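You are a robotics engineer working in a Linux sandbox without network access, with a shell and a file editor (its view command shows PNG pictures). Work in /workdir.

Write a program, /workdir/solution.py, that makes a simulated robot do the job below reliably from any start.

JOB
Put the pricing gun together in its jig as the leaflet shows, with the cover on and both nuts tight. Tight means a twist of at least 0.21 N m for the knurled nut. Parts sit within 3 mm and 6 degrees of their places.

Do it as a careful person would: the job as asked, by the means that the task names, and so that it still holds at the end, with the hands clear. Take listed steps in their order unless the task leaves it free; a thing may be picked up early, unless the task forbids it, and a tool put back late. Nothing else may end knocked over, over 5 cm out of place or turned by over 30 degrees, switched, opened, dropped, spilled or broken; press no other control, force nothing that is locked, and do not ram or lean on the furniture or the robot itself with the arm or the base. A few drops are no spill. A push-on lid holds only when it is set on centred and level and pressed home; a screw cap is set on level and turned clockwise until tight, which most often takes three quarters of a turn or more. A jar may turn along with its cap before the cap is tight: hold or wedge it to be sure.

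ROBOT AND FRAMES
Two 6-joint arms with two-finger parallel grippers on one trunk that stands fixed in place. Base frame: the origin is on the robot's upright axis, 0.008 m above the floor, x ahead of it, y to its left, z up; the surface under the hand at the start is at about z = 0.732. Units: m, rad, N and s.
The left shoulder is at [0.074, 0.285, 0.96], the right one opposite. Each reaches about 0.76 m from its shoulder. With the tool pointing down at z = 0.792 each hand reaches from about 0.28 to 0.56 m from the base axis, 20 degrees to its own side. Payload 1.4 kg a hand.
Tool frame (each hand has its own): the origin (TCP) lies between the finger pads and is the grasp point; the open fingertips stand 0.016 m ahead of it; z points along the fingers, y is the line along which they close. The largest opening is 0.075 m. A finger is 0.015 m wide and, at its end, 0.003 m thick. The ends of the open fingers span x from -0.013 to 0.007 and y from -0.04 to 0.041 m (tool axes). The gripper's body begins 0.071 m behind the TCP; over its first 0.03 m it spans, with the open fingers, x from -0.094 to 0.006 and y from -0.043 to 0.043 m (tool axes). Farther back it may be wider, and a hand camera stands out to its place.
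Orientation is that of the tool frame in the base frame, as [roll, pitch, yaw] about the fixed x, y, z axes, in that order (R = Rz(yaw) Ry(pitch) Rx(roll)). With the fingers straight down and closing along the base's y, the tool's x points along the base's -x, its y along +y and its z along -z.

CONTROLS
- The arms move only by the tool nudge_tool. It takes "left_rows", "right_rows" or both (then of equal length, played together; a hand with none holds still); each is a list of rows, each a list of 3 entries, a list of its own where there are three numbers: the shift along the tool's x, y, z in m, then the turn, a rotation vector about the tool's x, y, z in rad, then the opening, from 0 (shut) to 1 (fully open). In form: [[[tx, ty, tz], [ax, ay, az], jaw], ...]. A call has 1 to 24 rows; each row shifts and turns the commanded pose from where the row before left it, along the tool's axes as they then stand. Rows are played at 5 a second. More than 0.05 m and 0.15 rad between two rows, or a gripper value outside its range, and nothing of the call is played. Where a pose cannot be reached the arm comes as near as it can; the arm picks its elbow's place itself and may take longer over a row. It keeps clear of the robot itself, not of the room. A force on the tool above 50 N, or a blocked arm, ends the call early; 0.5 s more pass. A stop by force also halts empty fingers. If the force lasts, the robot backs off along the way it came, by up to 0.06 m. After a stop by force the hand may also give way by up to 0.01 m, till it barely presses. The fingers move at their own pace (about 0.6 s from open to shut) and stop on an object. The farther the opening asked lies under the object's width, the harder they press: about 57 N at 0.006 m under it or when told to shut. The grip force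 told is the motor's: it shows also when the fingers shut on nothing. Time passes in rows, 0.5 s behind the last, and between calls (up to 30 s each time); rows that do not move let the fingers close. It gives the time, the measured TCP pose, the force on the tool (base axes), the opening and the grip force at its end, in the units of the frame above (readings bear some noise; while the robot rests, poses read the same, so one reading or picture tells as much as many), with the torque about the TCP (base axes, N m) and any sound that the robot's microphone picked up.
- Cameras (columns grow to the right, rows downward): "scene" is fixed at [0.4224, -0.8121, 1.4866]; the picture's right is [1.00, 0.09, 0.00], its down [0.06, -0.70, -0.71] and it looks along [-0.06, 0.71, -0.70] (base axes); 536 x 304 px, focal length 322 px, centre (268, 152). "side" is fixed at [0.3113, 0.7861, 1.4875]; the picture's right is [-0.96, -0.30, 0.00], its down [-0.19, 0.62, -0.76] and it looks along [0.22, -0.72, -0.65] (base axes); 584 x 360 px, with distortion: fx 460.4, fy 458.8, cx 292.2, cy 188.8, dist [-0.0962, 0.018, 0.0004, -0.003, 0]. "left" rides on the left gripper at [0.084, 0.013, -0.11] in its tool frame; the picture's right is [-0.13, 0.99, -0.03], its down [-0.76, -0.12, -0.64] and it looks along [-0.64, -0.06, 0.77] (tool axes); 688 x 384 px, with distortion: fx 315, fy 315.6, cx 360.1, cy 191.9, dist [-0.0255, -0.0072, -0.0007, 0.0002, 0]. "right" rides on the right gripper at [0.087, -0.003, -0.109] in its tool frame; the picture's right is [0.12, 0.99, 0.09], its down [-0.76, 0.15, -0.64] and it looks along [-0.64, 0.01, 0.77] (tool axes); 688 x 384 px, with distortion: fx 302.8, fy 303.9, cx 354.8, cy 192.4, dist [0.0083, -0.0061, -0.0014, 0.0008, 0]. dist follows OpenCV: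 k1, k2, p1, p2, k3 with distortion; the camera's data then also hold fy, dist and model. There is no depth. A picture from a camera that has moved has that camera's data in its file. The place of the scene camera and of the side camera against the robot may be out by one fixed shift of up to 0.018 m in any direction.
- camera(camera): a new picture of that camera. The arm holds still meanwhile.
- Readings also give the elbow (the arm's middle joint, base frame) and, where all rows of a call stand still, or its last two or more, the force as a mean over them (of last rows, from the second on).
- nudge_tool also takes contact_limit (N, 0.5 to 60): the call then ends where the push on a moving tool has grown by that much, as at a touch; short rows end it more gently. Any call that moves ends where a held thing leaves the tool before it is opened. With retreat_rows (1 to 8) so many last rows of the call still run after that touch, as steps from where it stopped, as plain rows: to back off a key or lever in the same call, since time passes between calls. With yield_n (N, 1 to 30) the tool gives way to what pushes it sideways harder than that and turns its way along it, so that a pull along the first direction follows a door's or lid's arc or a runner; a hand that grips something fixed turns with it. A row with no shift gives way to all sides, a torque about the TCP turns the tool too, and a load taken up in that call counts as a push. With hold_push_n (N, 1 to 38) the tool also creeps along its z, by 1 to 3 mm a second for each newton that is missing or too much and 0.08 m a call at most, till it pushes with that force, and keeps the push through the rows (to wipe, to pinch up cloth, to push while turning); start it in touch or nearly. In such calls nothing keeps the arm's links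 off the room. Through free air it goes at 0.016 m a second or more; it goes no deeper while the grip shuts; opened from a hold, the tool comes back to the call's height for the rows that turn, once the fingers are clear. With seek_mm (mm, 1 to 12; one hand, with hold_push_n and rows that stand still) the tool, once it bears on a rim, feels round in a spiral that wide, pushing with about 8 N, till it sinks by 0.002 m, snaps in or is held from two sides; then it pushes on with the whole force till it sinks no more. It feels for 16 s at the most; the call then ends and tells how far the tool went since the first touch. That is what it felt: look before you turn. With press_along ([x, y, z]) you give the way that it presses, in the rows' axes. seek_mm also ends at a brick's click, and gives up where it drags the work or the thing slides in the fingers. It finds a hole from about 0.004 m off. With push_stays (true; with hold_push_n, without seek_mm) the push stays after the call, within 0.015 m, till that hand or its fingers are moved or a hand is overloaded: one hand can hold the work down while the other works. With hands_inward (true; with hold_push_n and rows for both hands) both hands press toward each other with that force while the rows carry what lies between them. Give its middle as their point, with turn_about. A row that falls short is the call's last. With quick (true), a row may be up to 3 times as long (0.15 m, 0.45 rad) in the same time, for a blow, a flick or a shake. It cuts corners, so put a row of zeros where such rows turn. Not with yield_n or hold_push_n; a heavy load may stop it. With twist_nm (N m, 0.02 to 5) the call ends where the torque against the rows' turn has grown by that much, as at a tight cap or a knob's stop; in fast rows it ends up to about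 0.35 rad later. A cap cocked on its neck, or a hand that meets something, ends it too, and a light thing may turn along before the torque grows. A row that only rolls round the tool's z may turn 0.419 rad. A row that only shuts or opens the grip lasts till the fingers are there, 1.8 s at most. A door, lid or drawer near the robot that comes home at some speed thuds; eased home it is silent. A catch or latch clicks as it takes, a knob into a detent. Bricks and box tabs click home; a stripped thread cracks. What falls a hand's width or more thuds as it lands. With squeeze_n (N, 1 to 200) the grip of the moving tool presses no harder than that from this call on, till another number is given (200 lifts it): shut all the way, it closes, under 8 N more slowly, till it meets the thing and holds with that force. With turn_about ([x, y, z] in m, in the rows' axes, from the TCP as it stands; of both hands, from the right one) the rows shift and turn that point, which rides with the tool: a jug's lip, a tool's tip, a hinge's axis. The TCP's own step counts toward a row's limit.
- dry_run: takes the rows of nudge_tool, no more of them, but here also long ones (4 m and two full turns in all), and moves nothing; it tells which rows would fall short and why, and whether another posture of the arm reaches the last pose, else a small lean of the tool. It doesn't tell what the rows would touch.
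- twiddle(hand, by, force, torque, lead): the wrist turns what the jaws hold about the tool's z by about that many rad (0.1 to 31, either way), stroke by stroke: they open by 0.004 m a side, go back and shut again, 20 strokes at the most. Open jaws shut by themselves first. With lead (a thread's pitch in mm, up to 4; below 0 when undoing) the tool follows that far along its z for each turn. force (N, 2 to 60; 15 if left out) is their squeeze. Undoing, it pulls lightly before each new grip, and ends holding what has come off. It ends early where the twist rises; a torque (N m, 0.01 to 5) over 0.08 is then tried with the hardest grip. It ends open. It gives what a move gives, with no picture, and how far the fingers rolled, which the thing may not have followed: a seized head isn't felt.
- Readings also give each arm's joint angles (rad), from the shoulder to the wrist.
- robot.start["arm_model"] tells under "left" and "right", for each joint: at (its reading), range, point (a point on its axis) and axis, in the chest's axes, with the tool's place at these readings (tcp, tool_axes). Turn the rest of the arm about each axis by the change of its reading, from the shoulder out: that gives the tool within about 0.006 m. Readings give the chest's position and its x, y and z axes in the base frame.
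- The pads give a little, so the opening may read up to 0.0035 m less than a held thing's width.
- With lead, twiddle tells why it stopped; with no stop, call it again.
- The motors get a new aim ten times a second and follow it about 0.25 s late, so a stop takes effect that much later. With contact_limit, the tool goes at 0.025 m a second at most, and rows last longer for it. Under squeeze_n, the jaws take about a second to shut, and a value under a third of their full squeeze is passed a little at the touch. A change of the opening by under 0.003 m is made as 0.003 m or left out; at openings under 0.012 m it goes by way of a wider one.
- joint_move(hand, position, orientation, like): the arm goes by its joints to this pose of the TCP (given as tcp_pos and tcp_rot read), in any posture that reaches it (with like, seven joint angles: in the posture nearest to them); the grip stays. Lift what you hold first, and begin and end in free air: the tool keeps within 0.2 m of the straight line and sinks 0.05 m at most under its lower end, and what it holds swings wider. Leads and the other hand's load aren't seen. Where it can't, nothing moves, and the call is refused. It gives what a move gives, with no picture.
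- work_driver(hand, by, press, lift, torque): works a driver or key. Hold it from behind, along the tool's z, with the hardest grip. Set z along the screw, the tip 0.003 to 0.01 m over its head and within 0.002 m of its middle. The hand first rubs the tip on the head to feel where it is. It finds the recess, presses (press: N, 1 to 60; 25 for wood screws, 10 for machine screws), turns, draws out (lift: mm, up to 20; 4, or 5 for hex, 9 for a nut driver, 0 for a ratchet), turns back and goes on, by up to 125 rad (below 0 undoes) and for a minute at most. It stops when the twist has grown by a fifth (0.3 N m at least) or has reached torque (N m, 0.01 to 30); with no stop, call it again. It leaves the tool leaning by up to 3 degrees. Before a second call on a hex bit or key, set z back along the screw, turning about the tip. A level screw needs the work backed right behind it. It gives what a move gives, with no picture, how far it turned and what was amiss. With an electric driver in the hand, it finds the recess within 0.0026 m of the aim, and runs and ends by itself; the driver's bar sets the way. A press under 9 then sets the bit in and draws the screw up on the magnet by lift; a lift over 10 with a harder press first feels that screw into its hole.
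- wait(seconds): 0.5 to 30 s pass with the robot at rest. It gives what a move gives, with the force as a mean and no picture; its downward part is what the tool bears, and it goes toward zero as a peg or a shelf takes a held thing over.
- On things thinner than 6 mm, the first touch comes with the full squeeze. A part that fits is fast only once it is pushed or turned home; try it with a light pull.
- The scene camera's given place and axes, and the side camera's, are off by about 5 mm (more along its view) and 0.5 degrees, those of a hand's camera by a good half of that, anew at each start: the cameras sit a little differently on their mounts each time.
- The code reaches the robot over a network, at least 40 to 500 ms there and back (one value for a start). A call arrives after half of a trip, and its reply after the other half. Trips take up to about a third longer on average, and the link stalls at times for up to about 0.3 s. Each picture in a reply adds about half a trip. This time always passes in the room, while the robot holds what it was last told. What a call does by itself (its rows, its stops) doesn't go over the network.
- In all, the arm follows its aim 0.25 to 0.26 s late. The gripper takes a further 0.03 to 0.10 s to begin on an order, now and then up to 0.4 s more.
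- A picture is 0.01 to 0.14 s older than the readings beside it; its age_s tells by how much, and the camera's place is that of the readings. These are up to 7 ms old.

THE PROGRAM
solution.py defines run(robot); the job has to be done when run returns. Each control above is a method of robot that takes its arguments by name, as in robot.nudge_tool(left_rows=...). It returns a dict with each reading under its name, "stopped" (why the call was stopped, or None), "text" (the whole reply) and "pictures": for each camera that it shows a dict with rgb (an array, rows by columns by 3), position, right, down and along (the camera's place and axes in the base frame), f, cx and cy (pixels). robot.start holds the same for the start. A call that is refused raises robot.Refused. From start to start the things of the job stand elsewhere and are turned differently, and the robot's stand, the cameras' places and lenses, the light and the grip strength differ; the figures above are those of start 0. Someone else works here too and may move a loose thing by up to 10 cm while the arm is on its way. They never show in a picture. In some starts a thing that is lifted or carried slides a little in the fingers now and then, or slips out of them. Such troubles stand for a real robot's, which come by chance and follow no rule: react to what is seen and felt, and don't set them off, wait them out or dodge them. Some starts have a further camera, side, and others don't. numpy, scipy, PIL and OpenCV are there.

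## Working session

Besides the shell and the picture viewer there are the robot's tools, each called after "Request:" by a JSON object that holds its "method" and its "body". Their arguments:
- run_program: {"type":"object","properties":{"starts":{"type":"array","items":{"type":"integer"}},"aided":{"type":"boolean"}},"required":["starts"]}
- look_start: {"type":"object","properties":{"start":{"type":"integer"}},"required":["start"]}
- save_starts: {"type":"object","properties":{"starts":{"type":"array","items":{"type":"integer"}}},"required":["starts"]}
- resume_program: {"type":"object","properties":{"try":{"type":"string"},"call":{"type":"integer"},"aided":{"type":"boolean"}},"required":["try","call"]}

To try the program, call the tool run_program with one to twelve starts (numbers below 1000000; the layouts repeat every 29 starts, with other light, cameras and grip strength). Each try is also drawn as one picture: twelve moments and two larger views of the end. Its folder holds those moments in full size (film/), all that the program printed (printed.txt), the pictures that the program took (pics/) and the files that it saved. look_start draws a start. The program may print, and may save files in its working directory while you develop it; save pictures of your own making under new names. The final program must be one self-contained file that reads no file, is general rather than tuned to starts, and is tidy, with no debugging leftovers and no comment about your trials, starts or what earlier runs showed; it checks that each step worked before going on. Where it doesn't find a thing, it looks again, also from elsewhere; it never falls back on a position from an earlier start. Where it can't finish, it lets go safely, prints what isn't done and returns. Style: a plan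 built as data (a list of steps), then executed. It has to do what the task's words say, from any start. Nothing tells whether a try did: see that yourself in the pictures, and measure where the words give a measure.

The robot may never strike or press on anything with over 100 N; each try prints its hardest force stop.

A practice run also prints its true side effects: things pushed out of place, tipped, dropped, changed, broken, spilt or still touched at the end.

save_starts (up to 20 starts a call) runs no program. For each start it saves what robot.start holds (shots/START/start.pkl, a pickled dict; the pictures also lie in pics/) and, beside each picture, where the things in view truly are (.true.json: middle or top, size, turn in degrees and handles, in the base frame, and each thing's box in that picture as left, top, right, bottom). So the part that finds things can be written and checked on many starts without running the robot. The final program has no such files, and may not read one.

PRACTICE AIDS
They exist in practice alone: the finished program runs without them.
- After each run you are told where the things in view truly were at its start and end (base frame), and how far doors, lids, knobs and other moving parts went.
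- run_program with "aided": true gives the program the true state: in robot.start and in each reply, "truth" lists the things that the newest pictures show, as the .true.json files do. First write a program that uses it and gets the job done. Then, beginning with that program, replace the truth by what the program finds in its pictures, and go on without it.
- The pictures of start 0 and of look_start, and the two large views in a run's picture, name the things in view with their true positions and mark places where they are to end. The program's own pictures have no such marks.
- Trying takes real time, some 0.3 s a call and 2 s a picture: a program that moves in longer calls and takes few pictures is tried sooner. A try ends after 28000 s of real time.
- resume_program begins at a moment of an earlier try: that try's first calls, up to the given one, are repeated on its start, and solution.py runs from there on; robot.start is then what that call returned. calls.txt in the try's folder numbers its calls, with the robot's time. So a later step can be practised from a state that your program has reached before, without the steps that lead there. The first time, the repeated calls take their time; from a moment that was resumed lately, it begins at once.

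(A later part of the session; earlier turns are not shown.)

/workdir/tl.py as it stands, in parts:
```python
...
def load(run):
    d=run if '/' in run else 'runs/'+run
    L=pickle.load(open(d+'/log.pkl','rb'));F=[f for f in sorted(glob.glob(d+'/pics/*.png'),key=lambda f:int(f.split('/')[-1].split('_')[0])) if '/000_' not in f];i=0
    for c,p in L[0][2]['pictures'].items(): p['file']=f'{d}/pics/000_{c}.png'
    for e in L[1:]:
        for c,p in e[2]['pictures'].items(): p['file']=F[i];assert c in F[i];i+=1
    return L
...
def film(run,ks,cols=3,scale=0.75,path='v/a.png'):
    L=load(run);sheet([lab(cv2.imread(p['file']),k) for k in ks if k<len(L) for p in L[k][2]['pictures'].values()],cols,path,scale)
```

```bash
cd /workdir && cat src/c_vision.py src/d_parts.py
```

```text
# ---------------------------------------------------------------- pictures

class Picture:
    """A camera picture with its lens; points are given in the camera's own frame."""

    def __init__(self, data):
        self.rgb = np.asarray(data["rgb"], np.uint8)
        self.height, self.width = self.rgb.shape[:2]
        self.focal = np.array([data["f"], data.get("fy", data["f"])], float)
        self.centre = np.array([data["cx"], data["cy"]], float) - 0.5
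        self.lens = np.array(data.get("dist", np.zeros(5)), float)
        left, _, right = np.linalg.svd(np.column_stack([data["right"], data["down"], data["along"]]))
        self.frame = pose(data["position"], left @ right)
        self.soft = cv2.GaussianBlur(self.rgb.astype(np.float32), (0, 0), 0.7)
        self.level = cv2.GaussianBlur(self.soft.mean(2), (0, 0), 2.0) + 25
        self.hidden = np.zeros((self.height, self.width), np.uint8)
        self.maps = {}
        self.tones = None

    def set_reference(self, colour):
        """Keeps lightness, redness and blueness as logarithms against a colour."""
        red, green, blue = np.moveaxis(np.log((self.soft + 8) / (np.float32(colour) + 8)), 2, 0)
        self.tones = (red + green + blue) / 3, red - green, blue - green

    def edge_maps(self, blur):
        """For eight directions, how clearly an edge runs at or near each pixel."""
        if blur not in self.maps and blur == 0:
            right, down = (cv2.Sobel(self.soft, cv2.CV_32F, i, 1 - i, scale=1 / 8) for i in (1, 0))
            xx, xy, yy = (np.einsum("ijk,ijk->ij", a, b) for a, b in ((right, right), (right, down), (down, down)))
            slopes = np.sqrt(np.abs([xx * float(c * c) + xy * float(2 * c * s) + yy * float(s * s)
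                                     for c, s in ring(0, 0, 1, 16)[:8]])) / self.level
            clear = np.maximum(slopes - np.roll(slopes, 4, 0) - 0.015, 0)
            self.maps[0] = clear / (clear + 0.07)
        elif blur not in self.maps:
            disc = cv2.getStructuringElement(cv2.MORPH_ELLIPSE, (2 * (blur // 2) + 1,) * 2)
            self.maps[blur] = np.array([cv2.GaussianBlur(cv2.dilate(m, disc), (0, 0), blur * 0.7)
                                        for m in self.edge_maps(0)])
        return self.maps[blur]

    def project(self, points):
        depth = np.maximum(points[..., 2], 1e-3)
        x, y = (np.clip(points[..., i] / depth, -1.7, 1.7) for i in (0, 1))
        k1, k2, p1, p2, k3 = self.lens
        r2 = x * x + y * y
        near = np.minimum(r2, 2.6)
        gain = 1 + near * (k1 + near * (k2 + near * k3))
        bent = np.stack([x * gain + 2 * p1 * x * y + p2 * (r2 + 2 * x * x),
                         y * gain + p1 * (r2 + 2 * y * y) + 2 * p2 * x * y], -1)
        return bent * self.focal + self.centre

    def pixels(self, world_points):
        return self.project(apply(inverse(self.frame), world_points))

    def rays(self, pixels):
        flat = (np.asarray(pixels, float).reshape(-1, 1, 2) - self.centre) / self.focal
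        flat = cv2.undistortPoints(flat, np.eye(3), self.lens)[:, 0]
        return np.column_stack([flat, np.ones(len(flat))])

    def on_level(self, pixels, height):
        """Where the pixels' rays meet a level plane, in the base frame."""
        rays = self.rays(pixels) @ self.frame[:3, :3].T
        return self.frame[:3, 3] + rays * ((height - self.frame[2, 3]) / np.minimum(rays[:, 2:], -0.02))

    def shows(self, pixels, border=3):
        column, row = np.round(pixels[..., 0]).astype(int), np.round(pixels[..., 1]).astype(int)
        inside = (column >= border) & (column < self.width - border) & (row >= border) & (row < self.height - border)
        return inside & (self.hidden[row.clip(0, self.height - 1), column.clip(0, self.width - 1)] == 0)


def likeness(picture, colour):
    """How much each pixel looks like the named colour, from 0 to 1."""
    light, red, blue = picture.tones
    if colour in ("pale", "dark"):
        plain = (2 - np.hypot(red - 0.11, blue - 0.02) / 0.11).clip(0, 1)
        return plain * (light * (2.5 if colour == "pale" else -1.6)).clip(0, 1)
    return {"blue": lambda: (blue - red - 0.15) * 4, "purple": lambda: (np.minimum(red, blue) - 0.1) * 5,
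            "red": lambda: (red + np.minimum(0.45 * blue, -blue) - 0.35) * 4,
            "orange": lambda: (np.minimum(red, -1.5 * blue) - 0.25) * 2}[colour]().clip(0, 1)


def sample(image, pixels):
    grid = np.asarray(pixels, np.float32).reshape(len(pixels), -1, 2)
    values = cv2.remap(image, grid[..., 0], grid[..., 1], cv2.INTER_LINEAR, borderMode=cv2.BORDER_REPLICATE)
    return values.reshape(np.shape(pixels)[:-1] + image.shape[2:])


def paint(mask, pixels, hull=False):
    corners = np.round(np.asarray(pixels) * 8).astype(np.int32)
    cv2.fillPoly(mask, [cv2.convexHull(corners) if hull else corners], 1, cv2.LINE_8, 3)


# ---------------------------------------------------------------- shapes

def ring(x, y, radius, count=24):
    angles = np.arange(count) * 2 * np.pi / count
    return np.column_stack([x + radius * np.cos(angles), y + radius * np.sin(angles)])


def at_height(outline, z):
    return np.column_stack([outline, np.full(len(outline), z)])


def inset(outline, depth):
    """A counter-clockwise outline moved inward."""
    along = unit(np.roll(outline, -1, 0) - outline)
    after = np.column_stack([-along[:, 1], along[:, 0]])
    before = np.roll(after, 1, 0)
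    return outline + depth * (before + after) / (1 + np.sum(before * after, 1, keepdims=True))


class Shape:
    """Upright prisms and cylinders, in mm, with the edges that a camera can see on them."""

    def __init__(self, spacing=2.0):
        self.spacing = spacing
        self.points, self.tangents = np.zeros((0, 3)), np.zeros((0, 3))
        self.prisms, self.cylinders = [], []

    def add_edge(self, points, tangents):
        self.points = np.vstack([self.points, points])
        self.tangents = np.vstack([self.tangents, unit(np.broadcast_to(tangents, np.shape(points)))])

    def path(self, corners):
        for start, end in zip(corners[:-1], corners[1:]):
            count = max(1, int(np.linalg.norm(end - start) / self.spacing + 0.37))
            self.add_edge(start + np.outer((np.arange(count) + 0.5) / count, end - start), end - start)
        return self

    def circle(self, x, y, z, radius):
        around = ring(0, 0, 1, max(12, int(7 * radius / self.spacing)))
        self.add_edge(at_height(around * radius + [x, y], z), at_height(around[:, ::-1] * [-1, 1], 0))
        return self

    def cylinder(self, x, y, radius, low, high):
        self.cylinders.append((x, y, radius, low, high))
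        return self.circle(x, y, low, radius).circle(x, y, high, radius)

    def prism(self, outline, low, high, edges=True):
        outline = np.array(outline, float)
        self.prisms.append((outline, low, high))
        for z in (low, high) if edges else ():
            self.path(at_height(np.vstack([outline, outline[:1]]), z))
        return self

    def uprights(self, corners, low, high):
        for x, y in corners:
            self.path(np.array([[x, y, low], [x, y, high]], float))
        return self

    def edges(self, eye):
        """Edge points and their tangents, with the cylinders' flanks as they are seen from the eye."""
        points, tangents = [self.points], [self.tangents]
        for x, y, radius, low, high in self.cylinders:
            away = np.hypot(eye[0] - x, eye[1] - y)
            count = int((high - low) / min(self.spacing, 2.0) + 0.37)
            heights = low + (np.arange(count) + 0.5) * (high - low) / max(count, 1)
            for side in (-1, 1):
                angle = np.arctan2(eye[1] - y, eye[0] - x) + side * np.arccos(min(radius / away, 1))
                flank = [x + radius * np.cos(angle), y + radius * np.sin(angle)]
                points.append(np.column_stack([np.tile(flank, (count, 1)), heights]))
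                tangents.append(np.tile(UP, (count, 1)))
        return np.vstack(points), np.vstack(tangents)

    def blocks(self, points, eye, grow=-0.1):
        """Which of the points this shape hides from the eye."""
        way = eye - points
        rise = np.where(np.abs(way[:, 2]) < 1e-6, 1e-6, way[:, 2])
        blocked = np.zeros(len(points), bool)

        def within(low, high):
            ends = np.sort([(low - grow - points[:, 2]) / rise, (high + grow - points[:, 2]) / rise], 0).clip(0, 1)
            index = np.flatnonzero((ends[1] > ends[0]) & ~blocked)
            start = points[index, :2] + way[index, :2] * ends[0, index, None]
            return index, start, way[index, :2] * (ends[1] - ends[0])[index, None]

        for x, y, radius, low, high in self.cylinders:
            index, start, run = within(low, high)
            share = (np.sum(([x, y] - start) * run, 1) / (np.sum(run * run, 1) + 1e-12)).clip(0, 1)
            blocked[index] = np.linalg.norm(start + run * share[:, None] - [x, y], axis=1) < radius + grow
        for outline, low, high in self.prisms:
            index, start, run = within(low, high)
            corners = inset(outline, -grow)
            sides = np.roll(corners, -1, 0) - corners
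            offset, run = corners - start[:, None], run[:, None] + 1e-9
            slant = cross2(run, sides) + 1e-12
            on_ray, on_side = cross2(offset, sides) / slant, cross2(offset, run) / slant
            ahead = (on_side >= 0) & (on_side < 1) & (on_ray > 0)
            blocked[index] = np.any(ahead & (on_ray < 1), 1) | (ahead.sum(1) % 2 == 1)
        return blocked

    def silhouette(self, picture, seen, size):
        """The pixels that the shape covers; seen is its pose in the camera's frame."""
        mask = np.zeros((picture.height, picture.width), np.uint8)
        for outline, low, high in self.prisms:
            foot, top = (picture.project(apply(seen, at_height(outline, z) * size)) for z in (low, high))
            paint(mask, top)
            for i in range(len(outline)):
                paint(mask, [foot[i - 1], foot[i], top[i], top[i - 1]])
        for x, y, radius, low, high in self.cylinders:
            rims = np.vstack([at_height(ring(x, y, radius), z) for z in (low, high)])
            paint(mask, picture.project(apply(seen, rims * size)), hull=True)
        return mask


# ---------------------------------------------------------------- fitting shapes to pictures

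class Outline:
    """The visible edge points of a shape in a picture; others are (shape, pose in the camera) that may hide it."""

    def __init__(self, picture, shape, seen, size, others=()):
        eye = inverse(seen)[:3, 3] / size
        points, tangents = shape.edges(eye)
        index = np.flatnonzero(~shape.blocks(points, eye))
        self.possible = len(index)
        in_camera = apply(seen, points[index] * size)
        keep = (in_camera[:, 2] > 0.03) & picture.shows(picture.project(in_camera))
        for other, other_seen in others:
            back = inverse(other_seen)
            keep[keep] = ~other.blocks(apply(back, in_camera[keep]) / size, back[:3, 3] / size, grow=1.2)
        self.picture, self.index = picture, index[keep]
        self.points, self.tangents = points[self.index] * size, tangents[self.index]

    def place(self, seen):
        """Pixels, edge normals, and how far each point moves along its normal with a step of the pose."""
        in_camera = apply(seen, self.points)
        pixels = self.picture.project(in_camera)
        flow = np.stack([self.picture.project(in_camera + 1e-5 * axis) - pixels for axis in seen[:3, :3].T], 1) * 1e5
        normals = unit(np.einsum("nij,ni->nj", flow, self.tangents))[:, ::-1] * [-1, 1]
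        by_shift = np.einsum("nij,nj->ni", flow, normals)
        return pixels, normals, np.hstack([by_shift, np.cross(self.points, by_shift)])


def profiles(image, pixels, normals, reach):
    """The image's slope across each edge point, at offsets along the normal."""
    offsets = np.arange(-reach - 1, reach + 1.01, 0.5)
    across = pixels[:, None] + offsets[:, None] * normals[:, None]
    along = (normals[:, ::-1] * [-1, 1])[:, None]
    values = sum(sample(image, across + k * along) for k in (-1.0, 0.0, 1.0)) / 3
    return offsets[1:-1], values[:, 2:] - values[:, :-2]


def nearest_peaks(offsets, slopes, width, enough):
    """For each profile the offset and height of the best peak, near ones preferred."""
    left, middle, right = slopes[:, :-2], slopes[:, 1:-1], slopes[:, 2:]
    merit = np.tanh(middle / enough) * np.exp(-0.5 * (offsets[1:-1] / width) ** 2)
    merit = np.where((middle >= left) & (middle > right), merit, 0)
    best = (np.arange(len(slopes)), merit.argmax(1))
    between = 0.5 * (left[best] - right[best]) / np.minimum(left[best] - 2 * middle[best] + right[best], -1e-9)
    return offsets[1:-1][best[1]] + 0.5 * between.clip(-1, 1), np.where(merit[best] > 0, middle[best], 0)


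def find_edges(picture, pixels, normals, reach):
    offsets, slopes = profiles(picture.soft, pixels, normals, reach)
    contrast = np.linalg.norm(slopes, axis=2) / sample(picture.level, pixels)[:, None]
    misses, heights = nearest_peaks(offsets, contrast, reach * 0.6, 0.15)
    return misses, ((heights - 0.02) / 0.07).clip(0, 1)


def robust_step(jacobian, misses, weights, width, noise, off_prior, stiffness):
    step = np.zeros(6)
    for _ in range(4):
        trust = weights / (1 + ((misses - jacobian @ step) / width) ** 2) ** 2 / noise ** 2
        information = jacobian.T @ (jacobian * trust[:, None])
        step = np.linalg.solve(information + stiffness, jacobian.T @ (trust * misses) - stiffness @ off_prior)
    return step, information


def fit_silhouette(picture, shape, guess, doubt, size, likeness, others=(), reaches=(24, 14, 8, 5, 3)):
    """Pulls the shape's outer contour onto the border of the region that has its colour."""
    seen, stiffness = guess, np.linalg.inv(doubt)
    for reach in reaches:
        outline = Outline(picture, shape, seen, size, others)
        if len(outline.points) < 8:
            break
        pixels, normals, jacobian = outline.place(seen)
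        mask = shape.silhouette(picture, seen, size).astype(np.float32)
        inward = np.round(sample(mask, pixels + 1.8 * normals) - sample(mask, pixels - 1.8 * normals))
        offsets, slopes = profiles(likeness, pixels, normals, reach)
        slopes = slopes * inward[:, None] * picture.shows(pixels[:, None] + offsets[:, None] * normals[:, None])
        misses, heights = nearest_peaks(offsets, slopes, reach * 0.8, 0.3)
        step, _ = robust_step(jacobian, misses, ((heights - 0.04) / 0.1).clip(0, 1), reach * 0.6,
                              max(1.0, reach / 3), step_between(guess, seen), stiffness)
        seen = stepped(seen, step)
    return seen


class Fit:
    """A shape's pose in the camera's frame, refined on all of its edges."""

    def __init__(self, picture, shape, start, prior, doubt, size, others=(), reaches=(3, 2, 2, 1.5)):
        self.seen, self.information = start, np.zeros((6, 6))
        self.support = self.visible = self.count = 0
        outline = Outline(picture, shape, start, size, others)
        if len(outline.points) < 8:
            return
        stiffness = np.linalg.inv(doubt)
        for reach in reaches:
            pixels, normals, jacobian = outline.place(self.seen)
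            misses, weights = find_edges(picture, pixels, normals, reach)
            step, self.information = robust_step(jacobian, misses, weights, reach * 0.6, 0.8,
                                                 step_between(prior, self.seen), stiffness)
            self.seen = stepped(self.seen, step)
        agreeing = np.minimum(2 * weights, 1) * (np.abs(misses - jacobian @ step) < 0.7)
        self.count, self.support = agreeing.sum(), agreeing.mean()
        self.visible = len(agreeing) / outline.possible


def search(picture, shape, guess, doubt, size, others=()):
    """Poses near the guess at which the shape's edges lie on edges of the picture, the best first."""
    outline = Outline(picture, shape, guess, size, others)
    if len(outline.points) < 8:
        return [guess]
    random = np.random.default_rng(0)
    chosen = random.permutation(len(outline.points))[:220]
    pixels, normals, _ = (values[chosen] for values in outline.place(guess))
    direction = np.round(np.arctan2(normals[:, 1], normals[:, 0]) * 8 / np.pi).astype(int) % 8
    root = np.linalg.cholesky(doubt)
    flow = np.array([(picture.project(apply(stepped(guess, 1e-3 * step), outline.points[chosen])) - pixels).ravel()
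                     for step in root.T]) * 1e3
    sway, modes = np.linalg.eigh(flow @ flow.T / len(pixels))
    sway = np.sqrt(np.maximum(sway, 1e-9))
    flow = (modes.T @ flow).astype(np.float32)

    def merits(tries, blur):
        spots = (pixels + 0.5 + (tries.astype(np.float32) @ flow).reshape(len(tries), -1, 2)).astype(np.int32)
        hits = picture.edge_maps(blur)[direction, spots[..., 1].clip(0, picture.height - 1),
                                       spots[..., 0].clip(0, picture.width - 1)]
        return hits.mean(1) - 0.003 * np.sum(tries ** 2, 1)

    tries = random.normal(size=(2500, 6)) * np.where(sway > 2, 1.4, 0.5)
    for blur in (8, 4, 4, 2, 2, 0, 0)[0 if sway[-1] > 10 else 2 if sway[-1] > 4 else 4:]:
        best = tries[np.argsort(-merits(tries, blur))[:200]]
        leaders = []
        while len(best) and len(leaders) < 10:
            leaders.append(best[0])
            best = best[np.linalg.norm((best - best[0]) * sway, axis=1) > max(blur, 2.0)]
        jitter = np.minimum(0.6, max(blur, 1.2) * 0.6 / sway)
        tries = np.vstack([leaders, np.repeat(leaders, 70, 0) + random.normal(size=(70 * len(leaders), 6)) * jitter])
    return [stepped(guess, root @ modes @ leader) for leader in leaders]


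def locate(picture, shape, guess, doubt, size, others=()):
    """The best fit of a shape near a guess, whose error has the covariance doubt."""
    stiffness = np.linalg.inv(doubt)

    def merit(fit):
        step = step_between(guess, fit.seen)
        return fit.support - 0.004 * step @ stiffness @ step

    starts = search(picture, shape, guess, doubt, size, others)[:3]
    return max((Fit(picture, shape, start, guess, doubt, size, others) for start in starts), key=merit)


# ---------------------------------------------------------------- the gun's parts, in mm in the shell's frame

CONTOUR = np.array([
    (11.57, 2.6), (21.89, 10.59), (114.18, 8.73), (125.67, 16.56), (127.55, 33.75), (118.0, 43.26), (27.5, 47.12),
    (10.04, 60.66), (-11.12, 68.32), (-34.15, 67.3), (-78.35, 54.87), (-111.09, 31.83), (-126.54, 1.1),
    (-127.55, -32.67), (-118.99, -56.58), (-107.35, -66.29), (-68.98, -68.32), (-30.26, -52.87), (0.2, -33.84)])
LEVER = np.array([
    (-74.57, 7.95), (-70.95, 0.48), (-53.72, -3.39), (-17.2, -1.33), (23.92, -8.32), (67.68, -13.55),
    (75.21, -8.76), (73.63, -1.41), (26.19, 4.74), (-37.76, 13.74), (-69.0, 14.16)])
SQUARE = np.array([(-1, -1), (1, -1), (1, 1), (-1, 1)])
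BLOCK = SQUARE * [14.28, 17.34]
BOARD = SQUARE * [337.0, 158.9] + [-1.3, -61.6]
PINS = {"head": (-96.67, 10.68), "head 2": (-96.67, -8.56), "ink": (-105.37, -41.28), "feed": (-64.89, -37.47),
        "guide": (-66.83, 33.75), "trigger": (-36.01, -16.3), "trigger 2": (-14.84, -18.22)}
HUB = (-18.69, 33.71)
STUDS = ((-53.36, 2.97), (96.88, 26.02))
BOARD_THICKNESS, FLOOR, WALL, PIN_TOP, STUD_TOP = 8.6, 3.4, 10.7, 21.5, 38.5
PART_HEIGHT, COVER_HEIGHT, NUT_HEIGHT = 21.15, 18.0, 13.35
THREAD_START = 34.3
BOARD_COLOUR = (81, 96, 92)


def shell_shape():
    inner = inset(CONTOUR, 2.77)
    shape = Shape(3.0).prism(CONTOUR, 0, FLOOR, edges=False)
    shape.prism(np.vstack([CONTOUR, inner[::-1]]), FLOOR, WALL, edges=False)
    for outline, z in ((np.vstack([CONTOUR, CONTOUR[:1]]), 0), (CONTOUR[[-1, 0]], FLOOR),
                       (CONTOUR, WALL), (inner, WALL), (inner, FLOOR)):
        shape.path(at_height(outline, z))
    for pin in PINS.values():
        shape.cylinder(*pin, 2.35, FLOOR, 20.5)
    for stud in STUDS:
        shape.cylinder(*stud, 4.2, FLOOR, 25.3).cylinder(*stud, 2.45, 25.3, 36.7)
    return shape.cylinder(*HUB, 8.06, FLOOR, 19.7)


class Kind:
    """A kind of part. Grips are (x, y, heading, width); a round part can be gripped at any heading."""

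    def __init__(self, name, colour, height, marks=(), radius=None, outline=None, grips=(), shape=None):
        self.name, self.colour, self.height, self.marks = name, colour, height, marks
        self.round = radius is not None
        self.outline = ring(0, 0, radius) if self.round else outline
        self.extent = np.linalg.norm(self.outline, axis=1).max()
        self.hull = Shape(3.0).prism(self.outline, 0, height).points
        self.grips = [(0, 0, 0, 2 * radius)] if self.round else grips
        self.shape = shape or Shape(1.5 if self.extent < 50 else 2.5)
        if shape is None and self.round:
            self.shape.cylinder(0, 0, radius, 0, height)
        elif shape is None:
            self.shape.prism(outline, 0, height).uprights(outline if len(outline) == 4 else (), 0, height)
        for x, y, size in marks:
            self.shape.circle(x, y, height, size)


SHELL = Kind("shell", "blue", WALL, outline=CONTOUR, shape=shell_shape())
HEAD = Kind("print head", "dark", PART_HEIGHT, [(-4.74, 9.65, 2.7), (-4.74, -9.65, 2.7), (7.07, 8.45, 4.38)],
            outline=BLOCK, grips=[(0, 0, 0, 34.7), (0, 0, 90, 28.6), (0, 0, 180, 34.7), (0, 0, -90, 28.6)])
INK = Kind("ink roller", "purple", PART_HEIGHT, [(0, 0, 2.71)], radius=6.53)
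FEED = Kind("feed wheel", "pale", PART_HEIGHT, [(0, 0, 2.8)], radius=15.2)
ROLL = Kind("label roll", "orange", 20.1, [(0, 0, 8.66), (0, 0, 11.32)], radius=23.7)
GUIDE = Kind("guide roller", "pale", PART_HEIGHT, [(0, 0, 2.8)], radius=7.56)
TRIGGER = Kind("trigger", "red", PART_HEIGHT, [(-67.03, 7.04, 3.29), (-45.88, 5.2, 2.69)],
               outline=LEVER, grips=[(-46, 5.45, 1.2, 16.8), (-46, 5.45, 181.2, 16.8)])
COVER = Kind("cover", "blue", COVER_HEIGHT, [(*stud, 2.8) for stud in STUDS],
             outline=CONTOUR, grips=[(42, 28.35, -1.8, 36.3), (42, 28.35, 178.2, 36.3)])
NUT = Kind("nut", "dark", NUT_HEIGHT, [(0, 0, 2.68)], radius=11.7,
           shape=Shape(1.5).cylinder(0, 0, 8.7, 0, 4.3).cylinder(0, 0, 11.7, 4.3, NUT_HEIGHT))
```

```bash
cd /workdir && cat src/e_world.py src/e_x_find.py src/g_skills.py
```

```text
# ---------------------------------------------------------------- what is known about the work

def twists(frame, points, axes):
    """The steps that a frame makes when it is turned about each of the axes."""
    return np.hstack([np.cross(axes, frame[:3, 3] - points) @ frame[:3, :3], axes @ frame[:3, :3]]).T


def carried(doubt, source, frame):
    """A doubt about the source frame's pose, as a doubt about a frame that is fixed to it."""
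    axes = source[:3, :3].T
    steps = np.hstack([np.vstack([(axes @ frame[:3, :3]).T, np.zeros((3, 3))]), twists(frame, source[:3, 3], axes)])
    return steps @ doubt @ steps.T


class Thing:
    def __init__(self, kind):
        self.kind, self.frame, self.fitted = kind, None, False


class World:
    """The shell is the landmark: each picture of it improves its place, the parts' size and the arms' errors."""

    def __init__(self, rig):
        self.rig = rig
        self.size = MM
        self.shell = self.doubt = None
        self.landmark = SHELL.shape
        self.sightings, self.things, self.board_colours = [], [], {}
        for arm in rig.arms:
            guess = inverse(arm.mount)
            doubt = carried(spread(0.0025, 0.0025, 0.0035, *[0.3 * DEG] * 3), np.eye(4), guess)
            picture = Picture(rig.robot.start["pictures"][arm.hand])
            arm.mount = inverse(locate(picture, open_fingers(arm.hand), guess, doubt, MM).seen)

    def in_shell(self, x, y, z, yaw=0.0):
        return self.shell @ pose(np.array([x, y, z]) * self.size, turn(UP * yaw))

    def beyond_board(self, points):
        """How far the points lie outside the board's edge."""
        flat = apply(inverse(self.shell), points)[..., :2] / self.size
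        return np.maximum(BOARD[0] - flat, flat - BOARD[2]).max(-1) * self.size

    def ground(self, points):
        return self.shell[2, 3] - BOARD_THICKNESS * self.size * (self.beyond_board(points) > 0)

    def shoot(self, arm):
        picture = Picture(self.rig.robot.camera(camera=arm.hand)["pictures"][arm.hand])
        picture.arm, picture.joints, picture.frame = arm, arm.joints, arm.tool @ arm.mount
        picture.set_reference(BOARD_COLOUR)
        for each, margin in ((self.rig.other(arm), 21), (arm, 7)):
            for piece in gripper_pieces(each.opening):
                corners = apply(inverse(picture.frame) @ each.tool, piece)
                if corners[:, 2].min() > 0.02:
                    paint(picture.hidden, picture.project(corners), hull=True)
            picture.hidden = cv2.dilate(picture.hidden, np.ones((margin, margin), np.uint8))
        return picture

    def look(self, arm):
        picture = self.shoot(arm)
        self.anchor(picture)
        return picture

    def blockers(self, picture, but=None):
        """The parts that may hide something in the picture."""
        for arm in self.rig.arms:
            if arm.held:
                arm.held.frame = arm.tool @ arm.hold
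        return [(thing.kind.shape, inverse(picture.frame) @ thing.frame)
                for thing in self.things if thing is not but and thing.frame is not None]

    def effects(self, arm, joints, frame):
        """How a thing seems to step with each unknown, and the doubt that the joints' play leaves."""
        _, points, axes = chain(arm.hand, joints + arm.errors[:6])
        by_joint = -twists(frame, points + arm.errors[6:], axes)
        first = 5 + 9 * self.rig.arms.index(arm)
        steps = np.zeros((6, 23))
        steps[:3, :3], steps[5, 3] = frame[:3, :3].T, 1
        steps[:3, 4] = (inverse(frame) @ arm.tool_at(joints) @ arm.mount)[:3, 3]
        steps[:, first:first + 6], steps[:3, first + 6:first + 9] = by_joint, -frame[:3, :3].T
        return steps, by_joint @ by_joint.T * JOINT_PLAY ** 2 + spread(*[0.5 * MM] * 3, *[0.1 * DEG] * 3)

    def anchor(self, picture):
        """Fits the landmark in the picture and, if it shows well, places the camera by it."""
        arm = picture.arm
        picture.frame = arm.tool_at(picture.joints) @ arm.mount
        self.balance(picture)
        guess = inverse(picture.frame) @ self.shell
        steps, play = self.effects(arm, picture.joints, self.shell)
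        doubt = steps @ self.doubt @ steps.T + play + spread(MM, MM, 0, 0, 0, 0.4 * DEG)
        others = self.blockers(picture)
        fit = locate(picture, self.landmark, guess, doubt, self.size, others)
        if fit.support < 0.6 and fit.visible > 0.15:
            start = fit_silhouette(picture, self.landmark, guess, 4 * doubt, self.size, likeness(picture, "blue"), others)
            fit = max(fit, Fit(picture, self.landmark, start, guess, 4 * doubt, self.size, others),
                      key=lambda each: each.support)
        picture.anchored = fit.support > 0.5 and fit.count > 40
        if picture.anchored:
            self.sightings = [old for old in self.sightings
                              if old[0] is not arm or np.abs(old[1] - picture.joints).max() > 0.04]
            self.sightings.append((arm, picture.joints, fit, self.size))
            self.calibrate()
            picture.frame = self.shell @ inverse(self.rescaled(fit, self.sightings[-1][3]))
        return fit

    def balance(self, picture):
        """Takes the board's colour in the picture as the measure for all other colours."""
        grid = np.stack(np.meshgrid(*np.linspace(BOARD[0], BOARD[2], 50).T), -1).reshape(-1, 2)
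        pixels = picture.pixels(apply(self.shell, at_height(grid, 0) * self.size))
        pixels = pixels[picture.shows(pixels)]
        colours = sample(picture.soft, pixels) if len(pixels) else np.zeros((0, 3))
        colours = colours[colours.max(1) < 1.1 * colours[:, 1] + 4]
        if len(colours) > 25:
            self.board_colours[picture.arm] = np.median(colours, 0)
        picture.set_reference(self.board_colours.get(picture.arm, BOARD_COLOUR))

    def rescaled(self, fit, size):
        return pose(fit.seen[:3, 3] * self.size / size, fit.seen[:3, :3])

    def calibrate(self):
        sigmas = np.r_[0.02, 0.02, 0.01, 0.08, 0.025, np.tile(np.r_[[1.3 * DEG] * 3, [2.5 * DEG] * 3, [2 * MM] * 3], 2)]
        for _ in range(3):
            stiffness = np.diag(sigmas ** -2.0)
            pull = -stiffness @ np.r_[np.zeros(4), self.size / MM - 1, np.ravel([a.errors for a in self.rig.arms])]
            for arm, joints, fit, size in self.sightings:
                steps, play = self.effects(arm, joints, self.shell)
                miss = step_between(inverse(arm.tool_at(joints) @ arm.mount) @ self.shell, self.rescaled(fit, size))
                trust = fit.information @ np.linalg.inv(np.eye(6) + play @ fit.information)
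                stiffness += steps.T @ trust @ steps
                pull += steps.T @ trust @ miss
            self.doubt = np.linalg.inv(stiffness)
            change = self.doubt @ pull
            self.shell = shifted(self.shell, change[:3]) @ pose(rotation=turn(UP * change[3]))
            self.size *= 1 + change[4]
            for arm, more in zip(self.rig.arms, change[5:].reshape(2, 9)):
                arm.errors = arm.errors + more


# ---------------------------------------------------------------- finding parts

WORK_AREA = np.array([[0.17, -0.6], [0.8, 0.6]])
RECOGNISED = 0.5


def matches(picture, kind, grid, scale):
    """For each cell of a level grid: if it shows, how well the kind's colour and outline match there, and at what yaw."""
    in_camera = apply(inverse(picture.frame), grid)
    pixels = picture.project(in_camera)
    steep = np.linalg.norm(in_camera, axis=2) < 2.6 * (picture.frame[2, 3] - grid[..., 2]) + 0.08
    shown = (picture.shows(pixels) & (in_camera[..., 2] > 0.05) & steep).astype(np.float32)
    patches, reds = (sample(likeness(picture, colour), pixels) * shown for colour in (kind.colour, "red"))
    light = sample(picture.tones[0], pixels)
    half = int(1.1 * kind.extent * scale) + 5

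    def stencil(outline):
        mask = np.zeros((2 * half + 1,) * 2, np.float32)
        paint(mask, outline @ turn(UP * yaw)[:2, :2].T * scale + half)
        return mask

    def mean(image, mask):
        return cv2.filter2D(image, -1, mask / mask.sum(), borderType=cv2.BORDER_CONSTANT)

    best, best_yaw = np.zeros(shown.shape, np.float32), np.zeros(shown.shape)
    for yaw in np.arange(0, 360, 360 if kind.round else 12) * DEG:
        inner = stencil(kind.outline)
        outer = cv2.dilate(inner, np.ones((9, 9))) - cv2.dilate(inner, np.ones((3, 3)))
        hole = stencil(ring(*kind.marks[0]) * 0.7) * kind.round if kind.marks else 0
        face = mean(patches, inner - hole)
        match = face - mean(patches + 0.4 * (1 - shown), outer)
        if kind.round:
            match = np.minimum(match, 0.5) * (0.5 + 4 * (mean(light, inner - hole) - mean(light, hole))).clip(0.2, 1.5)
        if kind is HEAD:
            match = 0.5 * match + 2 * face * (mean(reds, stencil(ring(*kind.marks[2]))) - 3 * mean(reds, outer))
        best_yaw[match > best] = yaw
        best = np.maximum(best, match)
    return mean(shown, stencil(ring(0, 0, kind.extent))) ** 4, best, best_yaw


def spots(pictures, kind, ground, size):
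    """Rough poses of the kind on which the pictures agree, the likeliest first, each with the picture to check it in."""
    cell = float(np.clip(kind.extent / 8, 1.5, 4.0)) * MM
    x, y = (np.arange(*ends, cell) for ends in WORK_AREA.T)
    grid = np.stack(np.broadcast_arrays(x, y[:, None], ground + kind.height * size), -1)
    shown, match, yaw = map(np.array, zip(*(matches(picture, kind, grid, size / cell) for picture in pictures)))
    nearness = np.array([1 / np.linalg.norm(grid - picture.frame[:3, 3], axis=2) for picture in pictures])
    slack = int(0.009 / cell) + 1
    nearby = ndimage.maximum_filter(match, (1, 2 * slack + 1, 2 * slack + 1))
    weights = (shown + 0.3 * nearby) * nearness ** 2
    agreed = cv2.blur(np.sum(nearby * weights, 0) / (weights.sum(0) + 3), (slack, slack))
    while agreed.max() > 0.03:
        row, column = np.unravel_index(agreed.argmax(), agreed.shape)
        around = cv2.circle(np.zeros(agreed.shape), (int(column), int(row)), 2 * slack, 1, -1)
        best = np.unravel_index((match * (shown + 0.1) * nearness ** 2 * around).argmax(), match.shape)
        yield agreed[row, column], pose([*grid[best[1:]][:2], ground], turn(UP * yaw[best])), pictures[best[0]]
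        agreed[around > 0] = 0
        cv2.circle(agreed, (int(best[2]), int(best[1])), slack + int(min(kind.extent + 6, 60) * size / cell), 0, -1)


def rested(world, picture, kind, frame):
    """The pose moved along the line of sight till the part touches the board or the table."""
    sight = frame[:3, 3] - picture.frame[:3, 3]
    hull = apply(frame, kind.hull * world.size)
    shifts = np.arange(-0.03, 0.03, 0.0002)[:, None] * sight / -sight[2]
    gaps = ((hull + shifts[:, None])[..., 2] - world.ground(hull + shifts[:, None])).min(1)
    return shifted(frame, shifts[np.argmax(gaps <= 0)])


def resemblance(picture, kind, fit, size):
    """From 0 to 1: the edges agree, enough of them show, and the top is even and of the right colour."""
    face = at_height(inset(kind.outline, min(kind.extent / 3.3, 5)), kind.height)
    pixels = picture.project(apply(fit.seen, face * size))
    pixels = pixels[picture.shows(pixels)]
    if len(pixels) < 2:
        return 0.0
    colour, light = sample(likeness(picture, kind.colour), pixels).mean(), sample(picture.tones[0], pixels)
    score = fit.support * min(max(fit.visible / 0.7, fit.count / 100), 1) * min(0.7 + 2 * colour, 1)
    if kind.round:
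        hole = picture.project(apply(fit.seen, at_height(ring(*kind.marks[0]) * 0.55, kind.height) * size))
        depth = light.mean() - np.percentile(sample(picture.tones[0], hole), 30)
        score *= np.clip(0.6 + 3 * depth, 0.5, 1) * np.clip(1.25 - 2.5 * light.std(), 0.6, 1)
    return score


def inspect(world, picture, thing, rough):
    """Fits a loose part near a rough pose, lying flat or else propped up; gives a score and the pose."""
    kind, size = thing.kind, world.size
    others, to_camera = world.blockers(picture, but=thing), inverse(picture.frame)
    top = apply(rough, UP * kind.height * size)

    def fitted(frame, *sigmas):
        fit = locate(picture, kind.shape, to_camera @ frame, spread(*sigmas), size, others)
        return resemblance(picture, kind, fit, size), picture.frame @ fit.seen

    fits, spin = [(0, rough)], 1e-3 if kind.round else 0.1
    for drop in (0, BOARD_THICKNESS * size):
        level = world.shell[2, 3] - drop
        frame = pose([*picture.on_level(picture.pixels(top), level + kind.height * size)[0, :2], level],
                     turn(UP * yaw_of(rough)))
        beyond = world.beyond_board(apply(frame, kind.hull * size))
        if beyond.min() > -6 * MM if drop else beyond.mean() < 6 * MM:
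            for half_turn in (0, np.pi)[:1 + (kind is TRIGGER)]:
                fits.append(fitted(stepped(frame, [0, 0, 0, 0, 0, half_turn]), 3 * MM, 3 * MM, 0.7 * MM, 0.006, 0.006, spin))
    score, frame = max(fits, key=lambda each: each[0])
    if score < 0.8:
        steepest = min(0.5, 9 / kind.extent)
        for lean in np.vstack([ring(0, 0, steepest * 0.5, 4), ring(0, 0, steepest, 7)]):
            axes = turn([*lean, 0]) @ turn(UP * yaw_of(frame))
            guess = rested(world, picture, kind, pose(top - axes[:, 2] * kind.height * size, axes))
            more, propped = fitted(guess, 3 * MM, 3 * MM, 2 * MM, steepest / 4, steepest / 4, spin)
            fits.append((more - 0.07, rested(world, picture, kind, propped)))
    return max(fits, key=lambda each: each[0])


def covers(world, kind, frame, point):
    x, y, _ = apply(inverse(frame), point) / world.size
    return cv2.pointPolygonTest(kind.outline.astype(np.float32), (x, y), True) > -3


def find(world, pictures, thing):
    """Looks for a loose part in the pictures, and notes its pose if it is there."""
    kind = thing.kind
    taken = [(other.kind, other.frame) for other in world.things if other is not thing and other.frame is not None]
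    taken.append((SHELL, world.shell))

    def free(frame):
        return not any(covers(world, *other, frame[:3, 3]) for other in taken)

    best = (0, None)
    for match, rough, picture in islice((spot for spot in spots(pictures, kind, world.shell[2, 3], world.size)
                                         if free(spot[1])), 5):
        bonus = 0.6 * min(match, 0.3) - 0.18
        if best[0] > 0.9 + bonus:
            break
        score, frame = inspect(world, picture, thing, rough)
        if free(frame) and score + bonus > best[0]:
            best = (score + bonus, frame)
    thing.score = best[0]  # DEV
    thing.frame = best[1] if best[0] > RECOGNISED else None
    return thing.frame is not None

# ---------------------------------------------------------------- skills

class Trouble(Exception):
    """A step did not work out."""


OVERVIEWS = ((0.31, 0.13, -0.1, -0.15), (0.48, 0.14, -0.1, 0.18), (0.5, 0.3, 0.05, 0.15), (0.32, 0.33, 0.05, -0.15))
OVERVIEW_HEIGHT = 0.93
ROUGH_BOARD_HEIGHT = 0.745
TRAVEL_HEIGHT = 0.085


class Worker:
    def __init__(self, robot):
        self.rig = Rig(robot)
        self.world = World(self.rig)

    @staticmethod
    def overview(arm, x, y, heading, tilt):
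        side = 1 if arm.hand == "left" else -1
        return pose([x, side * y, OVERVIEW_HEIGHT], pointing(side * heading, tilt))

    def viewpoint(self, arm, target, aside=0.0, tilt=0.0, height=TRAVEL_HEIGHT):
        """A tool pose whose camera has the target just above the fingertips."""
        straight = np.arctan2(*(target - ARM_BASES[arm.hand])[1::-1])
        for lean in np.arange(tilt, 0.8, 0.05):
            axes = pointing(straight + aside, lean)
            eye, ray = axes @ arm.mount[:3, 3], axes @ [-np.sin(24 * DEG), 0, np.cos(24 * DEG)]
            tool = pose(target - eye + ray * (self.world.shell[2, 3] + height + eye[2] - target[2]) / ray[2], axes)
            if leeway(arm.joints_for(tool)) > 0.05:
                return tool
        return None

    def survey(self):
        pictures = []
        for view in OVERVIEWS:
            self.rig.play({arm: [0.002] + arm.sweep(arm.aim, self.overview(arm, *view)) for arm in self.rig.arms})
            pictures += [self.world.shoot(arm) for arm in self.rig.arms]
        return pictures

    def find_shell(self, pictures):
        world, fits = self.world, []
        doubt = spread(0.005, 0.005, 0.01, 0.04, 0.04, 0.06)
        found = [spot for picture in pictures for spot in islice(spots([picture], SHELL, ROUGH_BOARD_HEIGHT, MM), 2)]
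        for _, frame, picture in sorted(found, key=lambda spot: -spot[0])[:10]:
            guess = inverse(picture.frame) @ frame
            start = fit_silhouette(picture, SHELL.shape, guess, doubt, MM, likeness(picture, "blue"), reaches=(14, 8, 5, 3))
            fits.append((Fit(picture, SHELL.shape, start, guess, doubt, MM), picture))
        fit, picture = max(fits, key=lambda each: each[0].support * min(each[0].visible, 0.6))
        frame = picture.frame @ fit.seen
        world.shell = pose(frame[:3, 3], turn(UP * yaw_of(frame)))
        world.sightings = [(picture.arm, picture.joints, fit, MM)]
        world.calibrate()
        return fits

    def get_bearings(self):
        world = self.world
        pictures = self.survey()
        self.find_shell(pictures)
        for picture in pictures:
            world.anchor(picture)
        for arm in self.rig.arms:
            rest = arm.aim
            for aside, tilt, height in ((0.0, 0.0, 0.12), (0.7, 0.1, 0.09), (-0.7, 0.35, 0.09)):
                tool = self.viewpoint(arm, world.in_shell(-20, 0, 10)[:3, 3], aside, tilt, height)
                if tool is not None:
                    self.rig.play({arm: arm.sweep(arm.aim, tool)})
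                    pictures.append(world.look(arm))
            self.rig.play({arm: arm.sweep(arm.aim, rest)})
        return pictures
```

```bash
cd /workdir && cat lib.py tl.py exp/dev.py exp/s1.py exp/det.py
```

```text
import glob as _g
for _f in sorted(_g.glob('/workdir/src/*.py')): exec(compile(open(_f).read(),_f,'exec'))
from tl import *
np.set_printoptions(precision=3,suppress=True,linewidth=170)
def draw(pic,items,size,k=2,box=None,im=None):
    if im is None:
        im=np.ascontiguousarray(pic.rgb[...,::-1])
    x0,y0,w,h=box or (0,0,pic.width,pic.height)
    im=cv2.warpAffine(im,np.array([[k,0,-x0*k],[0,k,-y0*k]],float),(int(w*k),int(h*k)),flags=cv2.INTER_CUBIC)
    for n,(sh,seen) in enumerate(items):
        o=Outline(pic,sh,seen,size)
        if len(o.points)==0: continue
        for u in (o.place(seen)[0]-[x0,y0])*k: cv2.circle(im,(int(u[0]*8),int(u[1]*8)),6,[(0,255,255),(0,255,0),(255,0,255)][n%3],-1,cv2.LINE_AA,3)
    return im
KINDS={'print head':HEAD,'ink roller':INK,'feed wheel':FEED,'price label roll':ROLL,'guide roller':GUIDE,'trigger lever':TRIGGER,'pricing gun cover':COVER,'knurled nut':NUT}
def true_things(W,T):
    sh=[t for t in T if t['name']=='pricing gun shell'][0]
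    S=pose([*sh['centre'][:2],sh['foot_top_z'][0]],turn(UP*sh['yaw']*DEG));C=W.shell@inverse(S)
    return [(KINDS[t['name']],C@pose(np.array(t['centre'])-UP*KINDS[t['name']].height*W.size/2,turn(UP*t['yaw']*DEG)),t) for t in T if t['name'] in KINDS]
def all_truth(L):
    out={}
    for e in L:
        for t in e[2].get('truth') or []: out[(t['name'],tuple(np.round(t.get('centre',[0]),2)) if 'nut' in t['name'] else 0)]=t
    return list(out.values())
def note(*a): print(*a)
import json,glob,pickle,numpy as np,cv2
def truth(s):
    out={}
    for f in glob.glob(f'shots/{s}/pics/*.true.json'):
        for t in json.load(open(f))['things']:
            out[(t['name'],tuple(t.get('centre',t.get('top',[]))))]=t
    return list(out.values())
def start(s): return pickle.load(open(f'shots/{s}/start.pkl','rb'))
def sheet(ims,cols,path,scale=1):
    h=max(i.shape[0] for i in ims);w=max(i.shape[1] for i in ims)
    rows=(len(ims)+cols-1)//cols
    S=np.zeros((rows*h,cols*w,3),np.uint8)
    for k,i in enumerate(ims):
        if i.ndim==2: i=cv2.cvtColor(i,cv2.COLOR_GRAY2BGR)
        S[k//cols*h:k//cols*h+i.shape[0],k%cols*w:k%cols*w+i.shape[1]]=i
    if scale!=1:S=cv2.resize(S,None,fx=scale,fy=scale,interpolation=cv2.INTER_CUBIC if scale>1 else cv2.INTER_AREA)
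    cv2.imwrite(path,S)
def pics(run):
    L=pickle.load(open(glob.glob(f'runs/{run:03d}_*/log.pkl')[0],'rb'));out=[];last=None
    for k,e in enumerate(L):
        o=e[2]
        if 'left_tcp_pos' in o: last=o
        if e[0]=='camera':
            c=e[1]['camera'];out.append(dict(o['pictures'][c],cam=c,k=k,read=last,truth=o.get('truth')))
    return out
def bgr(p): return np.ascontiguousarray(p['rgb'][...,::-1])
def lab(im,t): cv2.putText(im,str(t),(3,16),0,0.6,(0,255,255),1,cv2.LINE_AA); return im
def crop(im,cx,cy,w,h,k):
    M=np.array([[k,0,-(cx-w/2)*k],[0,k,-(cy-h/2)*k]],float)
    return cv2.warpAffine(im,M,(int(w*k),int(h*k)),flags=cv2.INTER_CUBIC)
def load(run):
    d=run if '/' in run else 'runs/'+run
    L=pickle.load(open(d+'/log.pkl','rb'));F=[f for f in sorted(glob.glob(d+'/pics/*.png'),key=lambda f:int(f.split('/')[-1].split('_')[0])) if '/000_' not in f];i=0
    for c,p in L[0][2]['pictures'].items(): p['file']=f'{d}/pics/000_{c}.png'
    for e in L[1:]:
        for c,p in e[2]['pictures'].items(): p['file']=F[i];assert c in F[i];i+=1
    return L
def withrgb(o): return dict(o,pictures={c:dict(p,rgb=cv2.imread(p['file'])[...,::-1].copy()) for c,p in o['pictures'].items()})
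class Done(Exception): pass
class Replay:
    class Refused(Exception): pass
    def __init__(s,run,until=10**9): s.L=load(run);s.k=0;s.start=withrgb(s.L[0][2]);s.until=until
    def __getattr__(s,n):
        def call(**k):
            s.k+=1
            if s.k>=len(s.L) or s.k>s.until or s.L[s.k][0]!=n: raise Done(s.k)
            return withrgb(s.L[s.k][2])
        return call
def film(run,ks,cols=3,scale=0.75,path='v/a.png'):
    L=load(run);sheet([lab(cv2.imread(p['file']),k) for k in ks if k<len(L) for p in L[k][2]['pictures'].values()],cols,path,scale)


import pickle as _pk, time as _tm
class _Spy:
    def __init__(s,r): s._r=r;s.start=r.start;s.Refused=r.Refused;s.log=[('start',{},s._strip(r.start))]
    def _strip(s,o): return dict(o,pictures={c:{k:v for k,v in p.items() if k!='rgb'} for c,p in o.get('pictures',{}).items()})
    def __getattr__(s,n):
        def call(**k):
            o=getattr(s._r,n)(**k);s.log.append((n,k,s._strip(o)))
            extra=[l for l in o['text'].split('\n') if 'reach' in l or 'sound' in l or 'stopped' in l or 'hear' in l]
            if extra: note('  !!',extra)
            return o
        return call
_spy=None
def note(*a):
    with np.printoptions(precision=2,suppress=True,linewidth=200): print(len(_spy.log)-1 if _spy else '',*[round(float(x),2) if isinstance(x,(float,np.floating)) else x for x in a],file=open('dbg.txt','a'))
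_run=run
def run(robot):
    global _spy
    _spy=_Spy(robot);t=_tm.time()
    try: _run(_spy)
    finally: _pk.dump(_spy.log,open('log.pkl','wb'));note('real s',_tm.time()-t,'cpu',_tm.process_time())
def run(robot):
    w=Worker(robot);w.get_bearings();W=w.world
    note(W.shell[:3,3]*1e3,yaw_of(W.shell)/DEG,W.size*255.1e3,len(W.sightings),[round(float(s[2].support),2) for s in W.sightings])
    for a in w.rig.arms: note(a.errors[:6]/DEG,a.errors[6:]*1e3)
    a=w.rig.arms[0];w.rig.play({a:a.sweep(a.aim,pose([0.50,0.3,1.02],pointing(0.2,0.75)))});W.shoot(a)
import sys,time; sys.path.insert(0,'.')
from lib import *
for d in sys.argv[1:]:
    r=Replay(d);w=Worker(r);P=w.get_bearings()[:8];W=w.world;T=true_things(W,all_truth(r.L[:r.k]));t0=time.time();out=[]
    for k in (COVER,TRIGGER,ROLL,HEAD,FEED,INK,GUIDE,NUT,NUT):
        th=Thing(k);W.things.append(th)
        if not find(W,P,th): out.append('%s MISSING %.2f'%(k.name,th.score));continue
        c=lambda F:apply(F,UP*k.height*W.size/2)
        e,F,t=min([(np.linalg.norm(c(F)-c(th.frame)),F,t) for kk,F,t in T if kk is k],key=lambda x:x[0])
        dy=0 if k.round else wrap(yaw_of(F)-yaw_of(th.frame))/DEG;dz=(c(th.frame)-c(F))[2]
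        out.append('%s %.2f'%(k.name[:3],th.score)+(' [e%.0f dz%.0f y%.0f t%.0f/%d]'%(e*1e3,dz*1e3,dy,lean_of(th.frame)/DEG,t['tilt']) if e>.008 or abs(dz)>.003 or abs(dy)>4 or t['tilt']>3 or lean_of(th.frame)>3*DEG else ''))
    ex=[]
    for k in (COVER,TRIGGER,ROLL,HEAD,FEED,INK,GUIDE,NUT):
        th=Thing(k);find(W,P,th);ex.append(round(float(th.score),2))
    print(d[-7:],'; '.join(out),'| false',ex,'%.0fs'%(time.time()-t0),flush=True)
```

```bash
cd /workdir && export OMP_NUM_THREADS=1 OPENBLAS_NUM_THREADS=1 && python3 -c "
from lib import *
L=load('011_start16');ks=[k for k,e in enumerate(L) if e[0]=='camera'];print(ks)
film('011_start16',ks[:12],3,0.75)"
```

```text
[2, 3, 5, 6, 8, 9, 11, 12, 14, 16, 18, 21, 23, 25, 28]
```

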